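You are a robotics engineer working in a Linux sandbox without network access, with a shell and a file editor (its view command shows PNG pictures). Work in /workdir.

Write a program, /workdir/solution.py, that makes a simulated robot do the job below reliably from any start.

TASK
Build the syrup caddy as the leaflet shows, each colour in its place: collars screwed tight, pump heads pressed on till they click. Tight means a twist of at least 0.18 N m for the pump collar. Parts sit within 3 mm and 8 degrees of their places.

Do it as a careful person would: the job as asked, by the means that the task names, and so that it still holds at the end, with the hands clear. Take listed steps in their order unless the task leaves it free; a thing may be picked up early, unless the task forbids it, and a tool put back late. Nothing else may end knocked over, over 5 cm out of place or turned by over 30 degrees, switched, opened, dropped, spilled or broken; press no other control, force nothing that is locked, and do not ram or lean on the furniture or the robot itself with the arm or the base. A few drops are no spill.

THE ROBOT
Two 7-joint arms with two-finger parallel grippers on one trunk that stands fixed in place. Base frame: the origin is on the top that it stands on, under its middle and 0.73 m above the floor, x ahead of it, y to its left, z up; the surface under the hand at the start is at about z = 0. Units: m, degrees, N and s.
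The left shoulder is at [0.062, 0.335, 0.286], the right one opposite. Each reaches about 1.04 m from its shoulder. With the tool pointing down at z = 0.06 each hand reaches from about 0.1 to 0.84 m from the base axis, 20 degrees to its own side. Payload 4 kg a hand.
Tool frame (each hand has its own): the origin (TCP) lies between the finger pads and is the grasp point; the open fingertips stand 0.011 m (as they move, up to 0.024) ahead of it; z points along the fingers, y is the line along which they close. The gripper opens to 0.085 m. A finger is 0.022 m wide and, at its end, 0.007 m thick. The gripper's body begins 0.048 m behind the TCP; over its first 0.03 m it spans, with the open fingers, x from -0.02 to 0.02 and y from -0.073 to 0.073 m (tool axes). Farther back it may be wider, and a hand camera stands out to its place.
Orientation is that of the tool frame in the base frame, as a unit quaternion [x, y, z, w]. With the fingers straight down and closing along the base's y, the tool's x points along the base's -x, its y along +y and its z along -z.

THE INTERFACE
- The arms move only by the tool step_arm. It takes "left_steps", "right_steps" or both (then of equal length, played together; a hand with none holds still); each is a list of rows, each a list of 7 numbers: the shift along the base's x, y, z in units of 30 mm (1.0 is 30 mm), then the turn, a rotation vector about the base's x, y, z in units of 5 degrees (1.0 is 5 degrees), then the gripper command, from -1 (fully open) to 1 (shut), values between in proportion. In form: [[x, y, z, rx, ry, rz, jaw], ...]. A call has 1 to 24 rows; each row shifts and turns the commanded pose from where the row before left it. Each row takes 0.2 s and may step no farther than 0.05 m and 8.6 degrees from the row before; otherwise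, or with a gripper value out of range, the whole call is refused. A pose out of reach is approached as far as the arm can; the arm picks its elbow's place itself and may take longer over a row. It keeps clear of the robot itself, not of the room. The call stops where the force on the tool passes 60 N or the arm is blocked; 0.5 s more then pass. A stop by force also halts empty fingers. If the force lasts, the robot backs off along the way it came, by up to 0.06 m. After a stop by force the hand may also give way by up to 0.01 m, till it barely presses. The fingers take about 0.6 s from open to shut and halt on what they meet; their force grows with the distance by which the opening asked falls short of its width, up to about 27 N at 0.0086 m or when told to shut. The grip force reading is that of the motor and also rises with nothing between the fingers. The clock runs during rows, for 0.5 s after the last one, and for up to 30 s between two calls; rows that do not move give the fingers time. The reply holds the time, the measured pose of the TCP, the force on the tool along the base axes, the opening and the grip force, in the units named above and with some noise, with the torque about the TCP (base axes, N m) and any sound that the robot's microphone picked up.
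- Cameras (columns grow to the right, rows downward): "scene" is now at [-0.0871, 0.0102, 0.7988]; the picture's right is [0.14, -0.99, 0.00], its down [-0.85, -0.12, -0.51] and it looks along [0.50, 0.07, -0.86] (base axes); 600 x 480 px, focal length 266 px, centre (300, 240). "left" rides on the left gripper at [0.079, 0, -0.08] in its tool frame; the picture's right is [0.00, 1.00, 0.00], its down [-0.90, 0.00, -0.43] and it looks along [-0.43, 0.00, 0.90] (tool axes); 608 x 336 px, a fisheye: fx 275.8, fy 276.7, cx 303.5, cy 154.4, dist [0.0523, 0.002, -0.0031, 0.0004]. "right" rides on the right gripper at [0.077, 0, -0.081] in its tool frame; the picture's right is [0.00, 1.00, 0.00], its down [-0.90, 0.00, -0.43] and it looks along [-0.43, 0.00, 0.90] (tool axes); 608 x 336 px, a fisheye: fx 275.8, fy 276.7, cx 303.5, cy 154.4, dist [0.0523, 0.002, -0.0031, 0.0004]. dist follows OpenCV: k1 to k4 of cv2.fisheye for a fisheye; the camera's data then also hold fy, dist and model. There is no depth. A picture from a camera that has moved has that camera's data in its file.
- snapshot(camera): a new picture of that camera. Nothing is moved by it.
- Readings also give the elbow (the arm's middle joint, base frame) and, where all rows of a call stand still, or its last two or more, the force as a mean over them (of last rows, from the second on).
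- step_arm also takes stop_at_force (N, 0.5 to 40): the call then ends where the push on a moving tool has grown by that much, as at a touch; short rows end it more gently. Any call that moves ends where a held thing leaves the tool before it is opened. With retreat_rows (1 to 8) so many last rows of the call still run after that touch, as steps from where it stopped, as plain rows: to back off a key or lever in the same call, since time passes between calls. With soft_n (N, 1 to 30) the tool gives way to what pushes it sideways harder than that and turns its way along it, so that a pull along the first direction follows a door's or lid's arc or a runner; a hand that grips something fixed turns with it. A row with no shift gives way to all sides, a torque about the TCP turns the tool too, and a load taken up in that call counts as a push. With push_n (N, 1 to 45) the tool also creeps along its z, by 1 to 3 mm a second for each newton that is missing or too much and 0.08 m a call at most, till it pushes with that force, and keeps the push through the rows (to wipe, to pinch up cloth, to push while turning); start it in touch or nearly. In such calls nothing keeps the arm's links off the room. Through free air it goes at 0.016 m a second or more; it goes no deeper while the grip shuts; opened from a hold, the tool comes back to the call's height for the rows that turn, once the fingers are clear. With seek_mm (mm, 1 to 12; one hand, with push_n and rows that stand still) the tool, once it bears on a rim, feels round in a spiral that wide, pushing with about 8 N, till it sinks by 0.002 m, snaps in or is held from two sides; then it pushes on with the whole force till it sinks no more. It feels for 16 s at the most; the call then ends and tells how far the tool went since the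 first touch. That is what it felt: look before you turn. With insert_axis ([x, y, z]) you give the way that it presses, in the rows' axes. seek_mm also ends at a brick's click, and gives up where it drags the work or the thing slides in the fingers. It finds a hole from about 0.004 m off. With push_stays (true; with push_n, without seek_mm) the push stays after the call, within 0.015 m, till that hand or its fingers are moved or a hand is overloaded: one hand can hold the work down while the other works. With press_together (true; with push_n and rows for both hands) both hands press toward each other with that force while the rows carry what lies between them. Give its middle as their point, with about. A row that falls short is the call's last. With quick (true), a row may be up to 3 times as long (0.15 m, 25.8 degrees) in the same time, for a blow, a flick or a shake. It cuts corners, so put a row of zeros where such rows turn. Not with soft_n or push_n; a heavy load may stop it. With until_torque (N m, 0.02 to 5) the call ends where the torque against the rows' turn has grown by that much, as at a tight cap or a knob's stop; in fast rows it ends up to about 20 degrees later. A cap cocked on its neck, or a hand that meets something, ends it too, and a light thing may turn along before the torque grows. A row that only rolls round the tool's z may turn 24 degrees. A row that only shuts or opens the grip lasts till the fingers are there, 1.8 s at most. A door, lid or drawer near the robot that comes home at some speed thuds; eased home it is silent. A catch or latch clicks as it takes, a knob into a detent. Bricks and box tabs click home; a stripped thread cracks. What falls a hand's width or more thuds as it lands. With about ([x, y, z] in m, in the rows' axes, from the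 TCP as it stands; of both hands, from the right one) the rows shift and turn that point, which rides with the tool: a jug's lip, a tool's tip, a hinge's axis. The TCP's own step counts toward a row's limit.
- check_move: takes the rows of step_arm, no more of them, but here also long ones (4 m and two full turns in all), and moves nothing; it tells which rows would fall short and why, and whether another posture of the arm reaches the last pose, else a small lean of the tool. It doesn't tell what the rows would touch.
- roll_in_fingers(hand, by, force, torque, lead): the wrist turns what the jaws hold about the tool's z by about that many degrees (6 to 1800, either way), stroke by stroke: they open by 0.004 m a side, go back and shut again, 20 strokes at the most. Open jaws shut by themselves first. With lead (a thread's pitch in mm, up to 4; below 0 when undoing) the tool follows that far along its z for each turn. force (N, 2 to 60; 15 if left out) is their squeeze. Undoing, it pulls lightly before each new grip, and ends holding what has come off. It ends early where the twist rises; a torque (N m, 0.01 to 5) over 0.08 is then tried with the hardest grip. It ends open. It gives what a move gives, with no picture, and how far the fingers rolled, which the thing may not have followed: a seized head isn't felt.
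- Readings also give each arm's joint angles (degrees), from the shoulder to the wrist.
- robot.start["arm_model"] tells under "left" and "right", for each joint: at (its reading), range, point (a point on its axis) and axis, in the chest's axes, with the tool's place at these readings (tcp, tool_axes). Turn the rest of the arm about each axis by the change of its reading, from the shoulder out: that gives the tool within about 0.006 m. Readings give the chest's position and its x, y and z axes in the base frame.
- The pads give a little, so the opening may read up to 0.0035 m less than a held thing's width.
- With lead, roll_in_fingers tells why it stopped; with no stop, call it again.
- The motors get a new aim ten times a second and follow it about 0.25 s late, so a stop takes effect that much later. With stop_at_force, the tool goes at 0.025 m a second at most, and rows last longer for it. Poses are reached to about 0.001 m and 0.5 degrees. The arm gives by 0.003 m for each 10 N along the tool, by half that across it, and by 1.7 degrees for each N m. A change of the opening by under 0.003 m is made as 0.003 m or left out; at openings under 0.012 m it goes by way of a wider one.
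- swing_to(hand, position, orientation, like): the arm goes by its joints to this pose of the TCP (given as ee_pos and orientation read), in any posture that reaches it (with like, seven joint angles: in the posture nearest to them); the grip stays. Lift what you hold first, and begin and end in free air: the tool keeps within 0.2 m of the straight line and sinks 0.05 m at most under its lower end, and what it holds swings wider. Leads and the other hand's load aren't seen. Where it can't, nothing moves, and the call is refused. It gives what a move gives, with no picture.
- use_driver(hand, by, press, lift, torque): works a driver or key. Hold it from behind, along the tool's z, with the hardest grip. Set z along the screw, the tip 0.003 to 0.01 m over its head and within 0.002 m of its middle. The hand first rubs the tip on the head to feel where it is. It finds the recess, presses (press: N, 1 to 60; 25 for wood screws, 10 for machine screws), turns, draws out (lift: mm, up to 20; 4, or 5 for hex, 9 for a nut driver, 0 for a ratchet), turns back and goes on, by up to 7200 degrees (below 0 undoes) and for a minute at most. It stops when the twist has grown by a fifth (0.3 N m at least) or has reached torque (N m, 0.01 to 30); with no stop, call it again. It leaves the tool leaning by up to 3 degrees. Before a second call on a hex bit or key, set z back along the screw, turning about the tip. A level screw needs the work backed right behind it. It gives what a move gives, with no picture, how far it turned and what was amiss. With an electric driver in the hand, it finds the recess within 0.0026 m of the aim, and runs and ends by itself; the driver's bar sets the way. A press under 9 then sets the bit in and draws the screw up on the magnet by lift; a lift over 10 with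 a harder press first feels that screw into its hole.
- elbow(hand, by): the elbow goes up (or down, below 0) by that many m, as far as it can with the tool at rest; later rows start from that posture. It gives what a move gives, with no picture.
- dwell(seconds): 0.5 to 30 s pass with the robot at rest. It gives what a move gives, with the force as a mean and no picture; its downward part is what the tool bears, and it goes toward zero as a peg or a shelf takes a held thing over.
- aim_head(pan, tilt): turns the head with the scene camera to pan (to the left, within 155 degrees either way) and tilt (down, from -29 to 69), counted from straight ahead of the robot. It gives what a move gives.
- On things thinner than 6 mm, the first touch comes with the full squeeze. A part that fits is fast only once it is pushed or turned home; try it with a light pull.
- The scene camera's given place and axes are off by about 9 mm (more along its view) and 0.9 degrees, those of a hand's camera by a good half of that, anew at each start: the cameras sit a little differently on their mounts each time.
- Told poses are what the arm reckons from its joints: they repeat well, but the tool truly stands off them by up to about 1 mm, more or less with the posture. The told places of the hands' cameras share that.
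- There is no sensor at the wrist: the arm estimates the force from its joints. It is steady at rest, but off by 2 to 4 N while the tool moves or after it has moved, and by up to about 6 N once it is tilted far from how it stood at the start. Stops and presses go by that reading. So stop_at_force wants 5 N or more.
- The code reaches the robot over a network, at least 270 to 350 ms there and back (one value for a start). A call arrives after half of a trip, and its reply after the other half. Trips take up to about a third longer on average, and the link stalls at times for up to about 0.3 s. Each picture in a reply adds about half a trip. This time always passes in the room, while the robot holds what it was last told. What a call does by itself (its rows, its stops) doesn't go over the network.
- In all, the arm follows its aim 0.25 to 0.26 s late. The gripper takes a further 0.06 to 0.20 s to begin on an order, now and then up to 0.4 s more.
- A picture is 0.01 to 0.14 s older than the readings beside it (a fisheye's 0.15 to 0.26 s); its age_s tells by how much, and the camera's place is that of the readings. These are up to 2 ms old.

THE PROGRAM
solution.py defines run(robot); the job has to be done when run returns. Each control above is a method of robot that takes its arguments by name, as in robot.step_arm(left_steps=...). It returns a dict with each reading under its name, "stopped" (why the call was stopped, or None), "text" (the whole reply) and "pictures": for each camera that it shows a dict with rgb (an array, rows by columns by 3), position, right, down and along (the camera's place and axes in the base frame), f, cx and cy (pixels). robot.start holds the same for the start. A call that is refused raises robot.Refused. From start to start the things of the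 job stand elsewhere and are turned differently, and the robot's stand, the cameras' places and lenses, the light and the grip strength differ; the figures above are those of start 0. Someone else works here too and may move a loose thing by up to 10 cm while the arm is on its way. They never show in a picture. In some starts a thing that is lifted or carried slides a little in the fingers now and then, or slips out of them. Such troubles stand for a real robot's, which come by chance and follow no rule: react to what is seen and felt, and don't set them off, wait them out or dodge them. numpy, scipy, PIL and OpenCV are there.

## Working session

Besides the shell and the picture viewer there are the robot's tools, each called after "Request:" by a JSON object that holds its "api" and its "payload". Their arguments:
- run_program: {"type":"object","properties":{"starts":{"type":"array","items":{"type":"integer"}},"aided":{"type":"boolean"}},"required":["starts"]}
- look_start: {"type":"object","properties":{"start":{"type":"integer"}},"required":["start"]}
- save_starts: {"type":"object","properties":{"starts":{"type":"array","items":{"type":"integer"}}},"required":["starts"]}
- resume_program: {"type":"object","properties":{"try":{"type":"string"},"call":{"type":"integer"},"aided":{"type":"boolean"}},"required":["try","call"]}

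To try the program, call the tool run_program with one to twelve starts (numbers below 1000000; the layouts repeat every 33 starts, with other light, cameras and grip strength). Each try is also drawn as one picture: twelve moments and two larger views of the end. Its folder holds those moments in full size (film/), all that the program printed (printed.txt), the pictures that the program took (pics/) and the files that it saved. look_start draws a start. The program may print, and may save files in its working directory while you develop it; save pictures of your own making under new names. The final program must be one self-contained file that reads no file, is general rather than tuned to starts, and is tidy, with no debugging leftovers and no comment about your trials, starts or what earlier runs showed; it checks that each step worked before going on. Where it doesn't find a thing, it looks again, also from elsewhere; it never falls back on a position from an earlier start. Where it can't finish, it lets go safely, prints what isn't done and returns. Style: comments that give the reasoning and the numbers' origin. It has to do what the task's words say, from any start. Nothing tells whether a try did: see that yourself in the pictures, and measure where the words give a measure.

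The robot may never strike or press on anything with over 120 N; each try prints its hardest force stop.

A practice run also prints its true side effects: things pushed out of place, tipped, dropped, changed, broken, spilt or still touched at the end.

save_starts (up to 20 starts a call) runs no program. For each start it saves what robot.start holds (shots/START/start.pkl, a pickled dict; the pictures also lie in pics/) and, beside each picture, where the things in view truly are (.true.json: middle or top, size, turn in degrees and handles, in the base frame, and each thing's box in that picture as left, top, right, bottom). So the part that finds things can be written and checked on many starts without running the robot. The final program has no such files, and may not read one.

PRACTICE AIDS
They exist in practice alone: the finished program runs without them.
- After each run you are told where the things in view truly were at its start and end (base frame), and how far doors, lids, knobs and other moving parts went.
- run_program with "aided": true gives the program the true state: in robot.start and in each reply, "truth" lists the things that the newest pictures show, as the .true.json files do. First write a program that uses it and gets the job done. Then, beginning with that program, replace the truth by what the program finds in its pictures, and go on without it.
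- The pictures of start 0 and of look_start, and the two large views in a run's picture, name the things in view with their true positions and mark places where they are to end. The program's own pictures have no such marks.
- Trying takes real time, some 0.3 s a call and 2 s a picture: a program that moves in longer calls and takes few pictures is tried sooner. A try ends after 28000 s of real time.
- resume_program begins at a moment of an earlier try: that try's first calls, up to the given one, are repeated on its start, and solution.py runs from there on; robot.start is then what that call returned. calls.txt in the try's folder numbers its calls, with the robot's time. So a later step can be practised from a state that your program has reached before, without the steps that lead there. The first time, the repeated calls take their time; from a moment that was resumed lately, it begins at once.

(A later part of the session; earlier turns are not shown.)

```bash
cd /workdir; ls; ls runs 2>/dev/null | tail -20; cat dev/L; cat dev/mk.sh; wc -l src/*.py
```

```text
dev
pics
runs
shots
solution.py
src
start0
tmp
037_start198
037_start199
037_start200
037_start201
037_start202
037_start205
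037_start210
037_start221
037_start227
038_start3
040_start221
041_start201
042_start0
042_start14
042_start18
042_start23
042_start27
042_start3
042_start5
042_start9
#!/bin/sh
# L run from to [grep -v pattern]
awk -v a=$2 -v b=$3 '$1>=a && $1<=b' /workdir/runs/$1/log.txt | grep -Ev "${4:-ZZZ}" | sed -E "s/\{'(left|right)_steps': /{/; s/'stop_at_force'/sf/; s/ q \[[^]]*\]//; s/stopped in row ([0-9]+) \((left|right) hand\): the force on the tool changed by as much as asked.*/TOUCH\1/; s/^ *([0-9]+)\.[0-9] +[0-9]+ +/\1 /; s/step_arm/st/; s/swing_to/sw/; s/ \{\}//" | cut -c1-${W:-200}
cd /workdir; cat src/p*.py dev/hooks.py $1 > solution.py; python3 -m py_compile solution.py && rm -rf __pycache__; wc -l solution.py
   142 src/p0_geometry.py
   122 src/p1_things.py
   135 src/p2_view.py
   294 src/p3_fit.py
   397 src/p4_world.py
   286 src/p5_arm.py
   382 src/p6_plan.py
   688 src/p7_job.py
  2446 total
```

```bash
cd /workdir; cat src/p7*.py
```

```text
# ----------------------------------------------------------------------------------------- the job

# The left hand's survey poses (x, y, z, yaw, pitch); the right hand takes their mirror images. They cover its
# half of the top from several sides, and most of them show the leaflet, whose print the calibration feeds on.
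SURVEY = [(0.42, 0.06, 0.24, -10, 22), (0.40, 0.10, 0.27, 0, 0), (0.33, 0.03, 0.23, -15, -12),
          (0.42, 0.29, 0.30, 10, 0), (0.45, 0.00, 0.26, 55, 10), (0.33, 0.22, 0.29, 95, 0),
          (0.36, 0.30, 0.29, 170, 0), (0.30, 0.08, 0.27, -170, 0), (0.42, 0.20, 0.27, -65, 5)]
# A search for a lost part also looks back past the shoulder, on either side of it.
BEHIND = [(0.20, 0.12, 0.27, 165, 5), (0.26, 0.40, 0.27, -165, 10)]

# How far each kind goes into or over its counterpart (mm), and how far above that it stops for a picture:
# high enough for the camera to see past it.
DEPTH = {'bottle': 32, 'pump': 96, 'collar': 46, 'head': 10, 'plate': 9}
HOVER = {'bottle': 15, 'pump': 15, 'collar': 35, 'head': 35, 'plate': 20}
# The push that it gets (N), and how far above its place it may stop (mm): its own weight then takes it home.
PUSH = {'bottle': 15, 'pump': 8, 'collar': 8, 'head': 20, 'plate': 8}
SHORT = {'bottle': 15, 'pump': 15, 'collar': 4, 'head': 7, 'plate': 3.5}
UNSEEN = 7 * MM         # a slide along the fingers up to this long looks much like none
THREAD = 9 * MM         # three turns of 3 mm
LOOSE = {'collar': THREAD, 'head': 6 * MM}      # how much higher these sit till they are made fast
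TIGHT = 0.28            # N m: the 0.18 that is asked for and a margin for the wrist's estimate

# Slack of a held part along the tool's axes. One picture tells depth and lean poorly, and the grasp tells them well.
AS_GRASPED = (1.5, 1, 0.7, 1, 1.5, 4)
SLID = (3, 0.7, 4, 1.5, 10, 8)      # the pads leave a part free in their own plane,
ROCKED = (3, 1.5, 4, 4, 8, 6)       # and a bottle can also rock on its round shoulder


def nearest_alike(kind, pose, former):
    """Of the poses that the part's symmetry makes alike, the one nearest to a former pose."""
    between = pose[:3, :3].T @ former[:3, :3]
    angle = np.degrees(np.arctan2(between[1, 0] - between[0, 1], between[0, 0] + between[1, 1]))
    step = 360 / SYMMETRY[kind] if SYMMETRY[kind] < 24 else 0.01
    return pose @ turn('z', step * round(angle / step))


class Job:
    def __init__(self, robot):
        self.world, readings = World(), dict(robot.start)
        self.arms = left, right = [Arm(name, robot, readings, self.world) for name in ('left', 'right')]
        left.other, right.other = right, left
        self.planner = Planner(self.world, self.arms)
        self.parts = []
        # The robot's own fixed parts: the two shoulder columns and the scene camera's pole between them.
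        self.world.things += [rod(arm.chain.shoulder * (1, 1, 0), arm.chain.shoulder, 100) for arm in self.arms]
        self.world.things.append(rod(np.zeros(3), np.array([-0.06, 0, 0.9]), 100))

    # ------------------------------------------------------------------------------------ finding

    def survey(self, arm, poses, aside=0):
        """Takes a picture from each of the poses, turned `aside` by so many degrees."""
        arm.other.rest()
        arm.rise()
        views = []
        for x, y, z, yaw, pitch in poses:
            with contextlib.suppress(Barred):
                arm.travel(arm.raised(tool_pose(x, y * arm.side, z, yaw * arm.side + aside, pitch)))
                views.append(self.look(arm))
        return views

    def study_leaflet(self):
        """Calibrates the cameras and reads the leaflet; if that fails, it tries again from other sides."""
        for aside in (0, 20, -20):
            try:
                spots = [calibrate(self.survey(arm, SURVEY, aside)) for arm in self.arms]
                self.world.read_leaflet(np.concatenate(spots))
                return
            except Trouble as trouble:
                print(f'Looking again: {trouble}.')
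        raise Trouble("the leaflet can't be read")

    def learn_room(self):
        world = self.world
        self.study_leaflet()
        world.map_room()
        world.caddy = Thing('caddy', 'metal')
        self.parts = [Thing(kind, {'pump': 'white', 'collar': 'black'}.get(kind, colour), seat=seat_of(kind, place))
                      for kind in SEATS for place, colour in enumerate(world.order)]
        # The big things come first, so that it is known what they hide.
        by_size = 'bottle', 'pump', 'head', 'plate', 'collar'
        for thing in [world.caddy] + sorted(self.parts, key=lambda part: by_size.index(part.kind)):
            thing.sure = self.recognise(thing) > 0.45
            if thing.pose is not None and in_holder(thing, thing.pose):
                world.things.append(Thing(HOLDERS[thing.kind], 'grey', upright(thing.pose)))

    def recognise(self, thing, anyhow=False, near=None):
        """Gives the thing the pose that best fits the pictures since it last moved; returns how well it fits."""
        world = self.world
        if thing in world.things:
            world.things.remove(thing)
        views = world.views[thing.since:]
        found = [world.find_caddy(thing, views) if thing is world.caddy
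                 else world.find_part(thing, views, anyhow, near)]
        if thing.pose is not None and thing is not world.caddy:
            # A part that has slipped may have dropped back into its holder, or into its place.
            feet = world.empty_holders(thing) + [moved(world.caddy.pose @ thing.seat, LOOSE.get(thing.kind, 0.0) * UP)]
            found += [world.fit_standing(thing, foot, views)
                      for foot in feet if norm((foot - thing.pose)[:2, 3]) < 0.06]
            found.append(world.doubted(thing, *world.refit(thing, views), views))
            if max(share for _, share in found) < 0.4:
                pose, share = world.find_part(thing, views, anyhow, near, behind=True)
                found += [(pose, share)] * (share > 0.35)
        pose, share = max(found, key=lambda one: one[1])
        if pose is not None:
            self.place(thing, pose)
            world.things.append(thing)
        return share

    def place(self, thing, pose):
        """Notes a new pose. What is built into the caddy goes with it."""
        if thing is self.world.caddy and thing.pose is not None:
            for part in self.parts:
                if part.built:
                    part.pose = pose @ inverse(thing.pose) @ part.pose
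        thing.pose = pose

    def lose(self, thing):
        thing.sure, thing.since = False, len(self.world.views)

    def is_gone(self, part, view):
        """Whether a picture plainly shows the part's place, but not its colour there. A pump is too thin to tell."""
        inside = [part.middle + out * (part.corners - part.middle) for out in (0.5, 0.85)]
        probes = carry(part.pose, np.concatenate(inside))
        pixels = view.project(probes)
        shown = (view.read(view.clear, pixels) > 0) & ~self.world.screens(part).hide(probes, view.eye)
        in_plain_view = part.kind != 'pump' and norm(part.centre - view.eye) < 0.35 and shown.mean() > 0.7
        return in_plain_view and view.read(view.mask(part.colour), pixels[shown]).mean() < 15

    def look(self, arm):
        """Takes a picture, and notes loose parts that are no longer where it should show them."""
        view = arm.look()
        if arm.held is not None:
            view.cover(arm.held)
        for part in self.loose():
            if view.number > part.found + 2 and self.is_gone(part, view):
                part.sure, part.since = False, view.number
        return view

    def holder_of(self, part):
        return next((arm for arm in self.arms if arm.held is part), None)

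    def loose(self):
        """The parts that are known to wait somewhere on the top."""
        return [part for part in self.parts if part.sure and not part.built and not self.holder_of(part)]

    def lookers(self, y):
        """The arms to look with, the nearer first. An arm with a load looks itself rather than wait high up."""
        return [arm for arm in self.arms if arm.held is not None] or sorted(self.arms, key=lambda arm: -arm.side * y)

    def look_at(self, spot):
        """Three pictures of a spot from as different sides as can be reached."""
        world = self.world
        for arm in self.lookers(spot[1]):
            tools = np.array([tool_pose(0, 0, 0, yaw, pitch)
                              for yaw in range(0, 360, 20) for pitch in (-20, 0, 15, 30)])
            # This ray, in the tool's frame, passes well above the fingertips in the picture.
            eye, ray = np.array([0.079, 0, -0.08]), tools[:, :3, :3] @ np.array([-0.25, 0, 0.97])
            tools = moved(tools, spot - 0.22 * ray - carry(tools, eye[None])[:, 0])
            tools = moved(tools, ray * ((arm.raised(tools) - tools)[:, 2, 3] / ray[:, 2])[:, None])
            joints, room = arm.chain.solve(tools)
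            balls = np.concatenate([arm.chain.balls(joints)[1], carry_balls(tools, arm.load())], 1)
            obstacles = [thing for thing in world.things if thing is not arm.held] + arm.other.parked
            screens = Screens([thing for thing in world.things if thing.distance(spot) > 0.02])
            eyes = carry(tools, eye[None])[:, 0]
            worth = np.array([-9.0 if screens.hide(spot[None], one)[0] else -2 * norm(one - spot) for one in eyes])
            worth[(room < 5) | (world.clearance(balls, obstacles) < 0.02)] = -9
            if np.sum(worth > -9) < 3:
                continue
            arm.other.rest()
            arm.rise()
            earlier = [spot - view.eye for view in world.views[-3:] if norm(spot - view.eye) < 0.35] or [-UP]
            first = len(world.views)
            for _ in range(6):
                novelty = np.min([angle_between(ray, one) for one in earlier], 0).clip(None, 50) / 40
                best = np.argmax(worth + novelty - 0.1 * np.abs(joints - arm.joints).max(1))
                if worth[best] == -9 or len(world.views) == first + 3:
                    break
                worth[best] = -9
                earlier.append(ray[best])
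                with contextlib.suppress(Barred):
                    arm.travel(tools[best])
                    self.look(arm)
            return

    def find(self, thing):
        """Looks for a thing where it is thought to be, then all over the top, and last wherever it seems to be."""
        share, last = 0.0, None if thing.pose is None else thing.centre
        surveyors = self.lookers(0 if thing.pose is None else thing.pose[1, 3])
        for count, surveyor in enumerate([None, None, *surveyors, None]):
            if surveyor:
                self.survey(surveyor, SURVEY + BEHIND)
                self.recognise(thing)
            if thing.pose is not None:
                spot = thing.centre * (1, 1, 0) + min(thing.centre[2], 0.04) * UP
                self.look_at(spot)
                share = self.recognise(thing, True, last if count < 2 else None)
                if share > (0.3 if thing.kind == 'plate' else 0.4) and norm((thing.centre - spot)[:2]) < 0.08:
                    break
        thing.sure = share > 0.3
        if not thing.sure:
            raise Trouble(f"the {thing} can't be found")
        thing.found, thing.built = len(self.world.views), thing.built and self.is_at_place(thing)

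    def find_missing(self):
        for thing in [self.world.caddy] + self.parts:
            if not thing.sure:
                self.find(thing)

    def confirm(self, part, view):
        """Refines a part's pose with a close picture. False if it isn't there."""
        world = self.world
        screens = world.screens(part)
        if in_holder(part, part.pose):
            pose, _ = world.fit_standing(part, upright(part.pose), world.views[part.since:])
            # A plate that is gripped askew stays so, and one fit puts only some 5 degrees right.
            starts = [pose @ turn('z', by) for by in ((0, -9, 9) if part.kind == 'plate' else (0,))]
            pose, share = max((fit(part, start, [view], screens, (3, 3, 0.3, 0.5, 0.5, 4), (5, 3, 2, 2))
                               for start in starts), key=lambda one: one[1])
        else:
            seen, share = fit(part, part.pose, [view], screens, (5, 5, 1, 3, 3, 10))
            if share < 0.2 or norm(carry(seen, part.middle) - part.centre) > 10 * MM:
                return False
            views = world.views[part.since:]
            pose, _ = max(world.fit_at(part, part.centre, views), world.refit(part, views), key=lambda one: one[1])
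            # The other pictures settle how it rests; this one shares the hand's own error and settles where.
            pose, share = fit(part, pose, [view], screens, (3, 3, 0.3, 0.5, 0.5, 5), (3, 3, 2, 2))
        if share > 0.2:
            part.pose = nearest_alike(part.kind, pose, part.pose)
        return share > 0.2

    def measure_held(self, arm):
        """Takes a picture and finds from it how the part sits in the fingers, where it may have slid or swung."""
        part, view, bare = arm.held, arm.look(), Screens([])
        pose, share = fit(part, part.pose, [view], bare, AS_GRASPED, (8, 5, 3, 2, 2), arm.tool)
        slack = ROCKED if part.kind == 'bottle' else SLID
        other, better = search(part, part.pose, view, bare, slack, arm.tool)
        if better < 0.5 or share < 0.35:
            pads = shift(z=0.01)
            starts = [moved(arm.tool @ pads @ turn('y', swung) @ inverse(pads) @ inverse(arm.grasp), -slid * UP)
                      for slid in (0, 0.007, 0.014, 0.021) for swung in (-30, -16, -8, 0, 8, 16, 30)]
            others = [search(part, start, view, bare, slack, arm.tool, 2) for start in starts]
            other, better = max([(other, better)] + others, key=lambda one: one[1])
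        # Even on a part that hasn't moved the free fit gains up to 0.3, by drifting up to 5 mm along the line of sight.
        distance, angle = apart(nearest_alike(part.kind, other, pose), pose)
        # A plate that is held by its ends can stand askew between the pads, which shows from 4 degrees on.
        askew = part.kind == 'plate' and arm.width > 0.03 and angle_between(other[:3, 0], pose[:3, 0]) > 4
        gone = 0 < share < 0.15
        if better > max(share + 0.2, 0 if gone else 0.45) and (share < 0.3 or distance > UNSEEN or angle > 9 or askew):
            pose, share = other, better
        if part.kind == 'head' and share > 0.3 and arm.width > 15 * MM:     # a finger may have pushed the spout aside
            pose = turned_to_spout(part.placed(pose), [view], bare)
            pose, share = fit(part, pose, [view], bare, (0.3, 0.3, 0.3, 0.3, 0.3, 4), (3, 2), arm.tool)
        if share > 0.15:
            part.pose, arm.grasp = pose, inverse(pose) @ arm.tool
        view.cover(part)
        return view

    def measure_seat(self, part, view):
        """The pose that the part is to take, from a close picture of what it goes into or onto."""
< truncated lines 262-401 >
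..., pose, depth, force):
        """Lowers the held part over the last `depth` to a pose, or till it touches."""
        tool = pose @ arm.grasp
        arm.go(moved(tool, (depth + 6 * MM) * UP), within=MM, step=0.006, stop_at_force=12)
        # A push on a chamfer shifts the part toward the hole, so the next one may get further.
        for _ in range(3):
            before = arm.tool[2, 3]
            stopped = arm.line(moved(tool, -3 * MM * UP), step=0.0025, stop_at_force=force)['stopped']
            if not stopped or before - arm.tool[2, 3] < MM or (arm.tool - tool)[2, 3] < 4 * MM:
                break

    def insert(self, arm, pose, building):
        """Puts the held part into or onto its counterpart and lets go. On a miss it feels round, then looks again."""
        part = arm.held
        depth, short = DEPTH[part.kind] * MM, SHORT[part.kind] * MM
        rest = THREAD * UP * (part.kind == 'collar')
        for spiral in (4, 6):
            view = self.hover(arm, moved(pose, rest + (depth + HOVER[part.kind] * MM) * UP))
            if building:
                pose = nearest_alike(part.kind, self.measure_seat(part, view), pose)
            aim = moved(pose, rest)
            self.lower(arm, aim, depth, 6 if part.kind == 'head' else PUSH[part.kind])
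            felt = False
            if part.kind == 'head' or (part.pose - aim)[2, 3] > short:
                reply = arm.feel_in(PUSH[part.kind], spiral)
                part.fast, felt = 'snap' in str(reply.get('heard')), 'sank' in (reply['stopped'] or '')
            # Where the hand felt it go in, the part may be as much lower as it can slide in the fingers unseen.
            if part.fast or (part.pose - aim)[2, 3] < short + UNSEEN * felt or part.kind == 'head' and self.sticks(arm):
                self.let_go(arm)
                part.pose = aim
                return
            arm.go(moved(aim @ arm.grasp, (depth + 8 * MM) * UP), within=10 * MM, step=0.006)
        arm.mishaps += 1
        if building:
            self.lose(self.world.caddy)
        raise Trouble(f"the {part} doesn't go in")

    def sticks(self, arm):
        """Whether a head that stopped high is on its stem all the same. If so, the bottle follows a short lift."""
        start, lift = arm.tool, (DEPTH['head'] + 2) * MM * UP
        arm.go(moved(start, lift), within=2 * MM, step=0.003)
        view = arm.look()
        view.cover(arm.held)
        below = [self.part_at(kind, arm.held) for kind in ('bottle', 'collar')]
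        screens = self.world.screens(arm.held, self.part_at('pump', arm.held), *below)
        stayed, rose = (sum(fit(part, moved(part.pose, by), [view], screens, (1, 1, 1, 1, 1, 1), (3, 3, 2, 2))[1]
                            for part in below) for by in (0 * lift, lift))
        if rose > stayed:
            arm.line(start, step=0.002, stop_at_force=8)
        return rose > stayed

    def press_head(self, arm, head):
        """Presses a head that sits loose on its stem with the shut fingertips, which can't slide as a grip does."""
        tools = spins(head.pose, 24) @ tool_pose(0, 0, 0.023 + 0.024)  # the head's height and the fingertips' reach
        tool = tools[self.planner.rate(arm, head, moved(tools, 0.01 * UP), np.zeros(len(tools))).argmin()]
        arm.make_ready(0)
        self.come_over(arm, moved(tool, 0.02 * UP))
        reply = arm.line(moved(tool, -0.014 * UP), step=0.002, stop_at_force=34)
        head.fast = 'snap' in str(reply.get('heard'))
        # The snap may have gone unheard; but a head that bears this push at its place is on.
        head.fast |= bool(reply['stopped']) and (arm.tool - tool)[2, 3] < 2.5 * MM
        arm.go(moved(tool, BACK * UP), within=5 * MM, step=0.015)
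        if not head.fast:
            raise Trouble(f"the {head} doesn't snap on")

    def tighten(self, arm, collar):
        """Rolls the collar down its thread till the wrist feels the twist."""
        tools = spins(collar.pose, 24) @ grasps_of('collar')[0].pose
        joints, room = arm.chain.solve(tools)
        tool = tools[np.argmin(np.abs(joints[:, 6]) + 9 * (room < 5))]      # each stroke turns the wrist by 120 degrees
        arm.make_ready(36 * MM + GAP)
        self.come_over(arm, tool @ shift(z=-BACK))
        view = self.look(arm)
        pose, share = fit(collar, collar.pose, [view], self.world.screens(collar), (2, 2, 1, 1, 1, 1), (5, 3, 2, 2))
        if share < 0.2:
            collar.sure = False
            raise Trouble("the collar isn't on its neck")
        tool[:2, 3] = pose[:2, 3]
        arm.go(tool @ shift(z=-BACK), within=MM)
        arm.go(tool, within=MM, step=0.004, stop_at_force=9)
        rolled = 0.0
        while rolled < 2200 and not collar.fast:
            reply = arm.call('roll_in_fingers', hand=arm.name, by=1200, force=20, torque=TIGHT, lead=3)
            rolled, collar.fast = rolled + max(reply['fingers rolled'], 100), 'torque' in (reply['stopped'] or '')
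        self.lose(collar)
        arm.go(arm.tool @ shift(z=-BACK), within=5 * MM, step=0.015)
        if not collar.fast:
            raise Trouble("the collar doesn't get tight")
        collar.pose, collar.sure = self.world.caddy.pose @ collar.seat, True

    def set_down(self, arm, pose):
        part = arm.held
        if in_holder(part, pose):
            self.insert(arm, pose, False)
        else:
            self.hover(arm, moved(pose, 0.03 * UP))
            self.lower(arm, pose, 4 * MM, 6)
            if (part.pose - pose)[2, 3] > 8 * MM:
                raise Trouble(f'something is in the way of the {part}')
            self.let_go(arm)
            part.pose = pose
        self.look(arm)

    def get_rid(self, arm):
        """Frees the hand: on a stage if that can be done, else by laying the part down however it is held."""
        part = arm.held
        try:
            arm.rise()
            if not arm.astray:
                self.measure_held(arm)
                self.set_down(arm, self.planner.to_go_on(arm, afresh=True)[1])
        except Trouble as trouble:
            print(f'While freeing the hand: {trouble}.')
        if arm.held is not None:
            tool = self.planner.to_be_rid(arm)
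            self.come_over(arm, moved(tool, 0.04 * UP))
            arm.line(moved(tool, -0.01 * UP), step=0.0025, stop_at_force=7)
            self.let_go(arm)
            part.sure = False

    def hand_over(self, giver, grasp):
        part, taker = giver.held, giver.other
        pose = self.planner.meeting(giver, grasp)
        taker.rest()
        giver.rise()
        giver.travel(pose @ giver.grasp)
        self.measure_held(giver)
        tool = part.pose @ grasp.pose
        taker.make_ready(grasp.width + GAP)
        taker.travel(tool @ shift(z=-1.5 * BACK))
        self.take(taker, part, grasp, tool)
        self.let_go(giver)
        giver.go(giver.tool @ shift(z=-0.5 * BACK), within=10 * MM)
        giver.rest()
        self.measure_held(taker)

    def is_at_place(self, part, high=0.0):
        """Whether the part is in or on its counterpart, or up to `high` above that.

        There it is held to a millimetre or so; the 5 mm and 10 degrees only allow for the pictures' error.
        """
        goal = self.world.caddy.pose @ part.seat
        goal = moved(goal, np.clip((part.pose - goal)[2, 3], 0, high) * UP)
        distance, angle = apart(nearest_alike('collar' if part.kind == 'head' else part.kind, part.pose, goal), goal)
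        return distance < 5 * MM and angle < 10 and not self.holder_of(part)

    def bring(self, part):
        """Takes the part and gets it to its place, if need be by way of a stage or of the other hand."""
        if not self.holder_of(part):
            for _ in range(2):
                plan = self.planner.is_stuck(part) and self.planner.to_drag(part)
                if plan:
                    self.drag(part, *plan)
                    self.find_missing()
            # One that stands in a tube or stand has no better place to wait.
            others = [other for other in self.loose() if other is not part and not in_holder(other, other.pose)]
            other = self.planner.in_the_way(part, others)
            if other is not None:
                self.get_rid(self.pick(other))
        for _ in range(5):
            arm = self.holder_of(part) or self.pick(part)
            self.find_missing()
            way, target = self.planner.to_go_on(arm)
            if way == 'build':
                self.insert(arm, target, True)
                return arm
            (self.hand_over if way == 'pass' else self.set_down)(arm, target)
        raise Trouble(f"the {part} doesn't get to its place")

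    def check(self, part, view):
        """Measures a part that has been let go at its place."""
        before = self.world.caddy.pose
        self.measure_seat(part, view)
        if not part.built:      # it may have dragged the caddy along
            part.pose = self.world.caddy.pose @ inverse(before) @ part.pose
        if part.kind == 'head':
            part.pose = turned_to_spout(part, self.world.views[part.since:], self.world.screens(part))
        shown = Thing('pump', 'white', shape=part.shape[3:]) if part.kind == 'pump' else part
        pose, share = fit(shown, part.pose, [view], self.world.screens(part), (2, 2, 1, 2, 2, 6), (5, 3, 2, 2))
        # The fingers hide much of a collar or head. An empty slot has a plate's outline, but not its colour.
        seen = share > (0.25 if part.kind in LOOSE else 0.4) and not self.is_gone(part, view)
        if seen:
            part.pose = pose
        if not seen or not self.is_at_place(part, 0.0 if part.fast else LOOSE.get(part.kind, 0.0)):
            part.sure = False
            raise Trouble(f"the {part} doesn't seem to sit right")

    def aim_spout(self, arm, head):
        """Turns a head on its stem till the spout points over the slot."""
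        goal = self.world.caddy.pose @ head.seat
        goal[:3, 3] = head.pose[:3, 3]
        grasps = [grasp for grasp in grasps_of('head') if grasp.style[:2] == (0, 0)]
        tools, widths = np.array([grasp.pose for grasp in grasps]), np.array([grasp.width for grasp in grasps])
        costs = sum(self.planner.rate(arm, head, pose @ tools, widths) for pose in (head.pose, goal))
        grasp = grasps[np.argmin(costs + [grasp.cost for grasp in grasps])]
        arm.make_ready(grasp.width + GAP)
        self.come_over(arm, head.pose @ grasp.pose @ shift(z=-BACK))
        self.take(arm, head, grasp, head.pose @ grasp.pose)
        try:
            arm.go(goal @ grasp.pose)
        finally:
            self.let_go(arm)

    def build_in(self, part):
        """Goes on from wherever the part is now."""
        self.find_missing()
        arm = self.lookers(self.world.caddy.pose[1, 3])[0]
        if not self.is_at_place(part, LOOSE.get(part.kind, 0.0)):
            arm = self.bring(part)
            self.check(part, self.look(arm))
        part.fast &= self.is_at_place(part)
        if part.kind in LOOSE and not part.fast:
            (self.tighten if part.kind == 'collar' else self.press_head)(arm, part)
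            self.check(part, self.look(arm))
        if part.kind == 'head' and apart(part.pose, self.world.caddy.pose @ part.seat)[1] > 5:
            self.aim_spout(arm, part)
            self.check(part, self.look(arm))
            return
        part.built = True

    def review(self):
        """Looks at the finished caddy from three sides; a part that doesn't show at its place counts as not built."""
        world, first = self.world, len(self.world.views)
        self.look_at(world.caddy.pose[:3, 3] + 0.07 * UP)
        views = world.views[first:]
        for part in self.parts if views else ():
            if part.kind != 'pump':     # little shows of a pump, but its head sits on it
                share = max(fit(part, part.pose, [view], world.screens(part), (3, 3, 1, 1, 1, 3), (5, 3, 2, 2))[1]
                            for view in views)
                # A part's colour mostly overlaps its silhouette by over 0.1, and an empty place by 0.03 at most.
                overlap = world.patches(part, part.centre, views).overlap(part.pose[None])[0]
                if share < 0.15 or part.colour in COLOURS and overlap < 0.04:
                    part.built, part.sure, part.since = False, False, first
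                elif part.kind == 'head':
                    part.pose = turned_to_spout(part, views, world.screens(part))
                    part.built = apart(part.pose, world.caddy.pose @ part.seat)[1] < 7

    def build(self):
        """The leaflet's steps in their order. Within a step the order is free, so a part that is hemmed in can wait."""
        self.learn_room()
        # The middle comes last: while its slot is empty, a plate can pass through it from one arm to the other.
        queue = [self.parts[first + place] for first in range(0, len(self.parts), 3) for place in (2, 0, 1)]
        tries, reviewed = dict.fromkeys(queue, 0), False
        while not (reviewed and all(part.built for part in queue)):
            waiting = [part for part in queue if not part.built]
            part = waiting[0] if waiting else None
            if part is not None:
                tries[part] += 1
            try:
                for arm in self.arms:
                    if arm.held is not None and (arm.held is not part or arm.mishaps > 1 or arm.astray):
                        self.get_rid(arm)
                if part is None:
                    reviewed = True
                    self.review()
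                else:
                    self.build_in(part)
            except Trouble as trouble:
                print(f'Trying again: {trouble}.')
                for arm in self.arms:
                    arm.mishaps += 1
                if isinstance(trouble, NoWay) and part is not None and not self.holder_of(part):
                    queue.sort(key=lambda other: (list(SEATS).index(other.kind), other is part))
                    part.sure, self.planner.bold = False, tries[part] > 1
            if part is not None and not part.built and tries[part] > 9:
                raise Trouble(f"the {part} couldn't be built in")
            self.planner.bold &= part is not None and not part.built

    def clear_hands(self):
        for arm in sorted(self.arms, key=lambda arm: arm.held is None):
            try:
                if arm.held is not None:
                    self.get_rid(arm)
                arm.rest()
            except Trouble as trouble:
                print(f'While clearing the hands: {trouble}.')


def run(robot):
    job = Job(robot)
    try:
        job.build()
        print('The caddy is built.')
    except Trouble as trouble:
        missing = [f"{part.kind} ({job.part_at('bottle', part).colour})" for part in job.parts if not part.built]
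        print(f'Stopped: {trouble}. Not done:', ', '.join(missing) or 'the whole job')
    finally:
        job.clear_hands()
```

```bash
cd /workdir; sed -n 260,403p src/p7*.py
```

```text
    def measure_seat(self, part, view):
        """The pose that the part is to take, from a close picture of what it goes into or onto."""
        world, caddy = self.world, self.world.caddy
        screens = world.screens(caddy, part)
        pose, share = fit(caddy, caddy.pose, [view], screens, (3, 3, 0.3, 0.1, 0.1, 1.5), (5, 3, 2, 1.5, 1.5))
        if share > 0.22 and norm((pose - caddy.pose)[:3, 3]) < 6 * MM:
            self.place(caddy, moved(pose, (caddy.pose - pose)[2, 3] * UP))      # it can only slide
        elif share and view.number > caddy.found + 3:   # if it has just been found, this picture shows too little of it
            self.lose(caddy)
            raise Trouble("the caddy isn't where it was")
        goal = caddy.pose @ part.seat
        # A bottle has a millimetre of play in its socket, and a pump as much in the neck: follow them upward.
        for kind in {'pump': ['bottle'], 'collar': ['bottle', 'pump'], 'head': ['collar', 'pump']}.get(part.kind, ()):
            below = self.part_at(kind, part)
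            shown = Thing('stem', 'white') if kind == 'pump' else below
            start = moved(caddy.pose @ below.seat, (goal - caddy.pose @ part.seat)[:3, 3])
            pose, share = fit(shown, start, [view], world.screens(below, part), (1, 1, 0.3, 0.5, 0.5, 1), (3, 3, 2, 2))
            if share > 0.25:
                goal[:2, 3] = carry(pose, shown.corners[-1, 2] * UP)[:2]
            elif kind == 'bottle' and part.kind == 'pump' and 0 < share < 0.2:
                below.built = False
                self.lose(below)
                raise Trouble(f"the {below} isn't in its socket")
        return goal

    def part_at(self, kind, neighbour):
        """The part of that kind that belongs to the same bottle."""
        return next(part for part in self.parts if part.kind == kind and part.seat[0, 3] == neighbour.seat[0, 3])

    # ----------------------------------------------------------------------------------- handling

    def fly_to(self, arm, tool):
        """Brings the hand to free air above a pose."""
        arm.other.rest()
        if norm((tool - arm.tool)[:2, 3]) > 0.01 or apart(tool, arm.tool)[1] > 10:
            arm.rise()
            arm.travel(arm.raised(tool))

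    def come_over(self, arm, tool):
        """Brings the hand down to a pose from above, feeling for anything that isn't expected there."""
        self.fly_to(arm, tool)
        try:
            arm.go(tool, within=3 * MM, step=0.006, stop_at_force=12)
        except Touched:
            for part in self.loose():
                if part.distance(arm.tool[:3, 3]) < 0.08:       # as far as the open fingers stand out
                    self.lose(part)
            raise

    def pick(self, part):
        for _ in range(6):
            self.find_missing()
            arm, grasp = self.planner.to_pick(part)
            planned = part.pose
            arm.make_ready(grasp.width + GAP)
            # Someone may have moved things meanwhile: look before going down among them, and again from near by.
            self.fly_to(arm, planned @ grasp.pose @ shift(z=-BACK))
            self.look(arm)
            if not all(other.sure for other in self.parts):
                continue
            self.planner.failed.append(planned @ grasp.pose)        # it stays on that list if the step doesn't work
            self.come_over(arm, planned @ grasp.pose @ shift(z=-BACK))
            view = self.look(arm)
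            if not self.confirm(part, view):
                part.sure, part.since = False, view.number
                continue
            self.planner.failed.pop()
            part.sure, tool = True, part.pose @ grasp.pose
            if apart(part.pose, planned)[1] > 12 or not all(other.sure for other in self.parts) \
                    or self.planner.rate(arm, part, tool[None], np.array([grasp.width]), measured=True)[0] == np.inf:
                continue
            for holder in self.world.things:
                if holder.kind == HOLDERS.get(part.kind) and norm((holder.pose - part.pose)[:3, 3]) < 0.01:
                    holder.pose = upright(part.pose)
            self.planner.failed.append(tool)
            self.lose(part)
            arm.go(tool @ shift(z=-BACK), within=1.5 * MM)
            self.take(arm, part, grasp, tool)
            self.planner.failed.pop()
            arm.rise(0.02)
            self.measure_held(arm)
            return arm
        raise Trouble(f"the {part} doesn't keep still for a grasp")

    def take(self, arm, part, grasp, tool):
        """Goes in along the fingers and shuts them. If that doesn't work, it comes out the same way."""
        start = arm.tool
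        try:
            arm.go(tool, within=MM, step=0.004, stop_at_force=9)
            if grasp.feel:
                arm.grip(grasp.width + 7 * MM)
                arm.line(tool @ shift(z=grasp.feel), step=0.001, stop_at_force=5)
            arm.grip(0)
            # The pads give by up to 3.5 mm. A bottle is 4 mm narrower below its shoulder, a slanting plate wider.
            least, most = {'bottle': (-8, 3), 'plate': (-4, 5)}.get(part.kind, (-4, 3))
            if not max(grasp.width + least * MM, MM) < arm.opening < grasp.width + most * MM:
                raise Trouble(f"the fingers didn't close on the {part} as they should")
        except Trouble:
            arm.grip(grasp.width + GAP)
            arm.go(start, within=10 * MM, step=0.015)
            raise
        # The pads have centred the part; along them it is still where it was seen.
        off = carry(inverse(tool), arm.tool[:3, 3]) * (1, 0, 1)
        arm.held, arm.grasp, arm.width = part, grasp.pose @ shift(*off), arm.opening
        arm.mishaps, arm.astray, part.sure = 0, False, True

    def drag(self, plate, arm, tool, by):
        """Draws a lying plate along under the shut fingertips. Their pads hold it better than the top does."""
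        arm.make_ready(0)
        self.fly_to(arm, tool @ shift(z=-BACK))
        self.look(arm)
        if not all(part.sure for part in self.parts):
            return
        self.planner.failed.append(tool)        # should the plate stay here, it is tried another way
        self.come_over(arm, tool @ shift(z=-BACK))
        self.lose(plate)
        try:
            arm.go(tool @ shift(z=-8 * MM), within=1.5 * MM, step=0.004, stop_at_force=9)
            arm.line(tool @ shift(z=6 * MM), step=0.0015, stop_at_force=5)
            arm.line(moved(arm.tool, by), step=0.004, push_n=8, stop_at_force=12)    # 5 N is enough to take it along
            plate.pose = moved(plate.pose, (arm.tool - tool)[:3, 3])
        finally:
            arm.go(arm.tool @ shift(z=-BACK), within=5 * MM, step=0.015)

    def let_go(self, arm):
        part, arm.held = arm.held, None
        self.lose(part)
        arm.grip(max(arm.width, 6 * MM) + GAP)
        arm.go(arm.tool @ shift(z=-BACK), within=5 * MM, step=0.015)
        part.sure = True

    def hover(self, arm, pose):
        """Brings the held part to a pose and returns a picture from there. If it has slid, that is put right first."""
        for _ in range(3):
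            self.come_over(arm, pose @ arm.grasp)
            view = self.measure_held(arm)
            distance, angle = apart(arm.held.pose, pose)
            if distance < 6 * MM and angle < 6:
                break
        return view

    def lower(self, arm, pose, depth, force):
        """Lowers the held part over the last `depth` to a pose, or till it touches."""
        tool = pose @ arm.grasp
```

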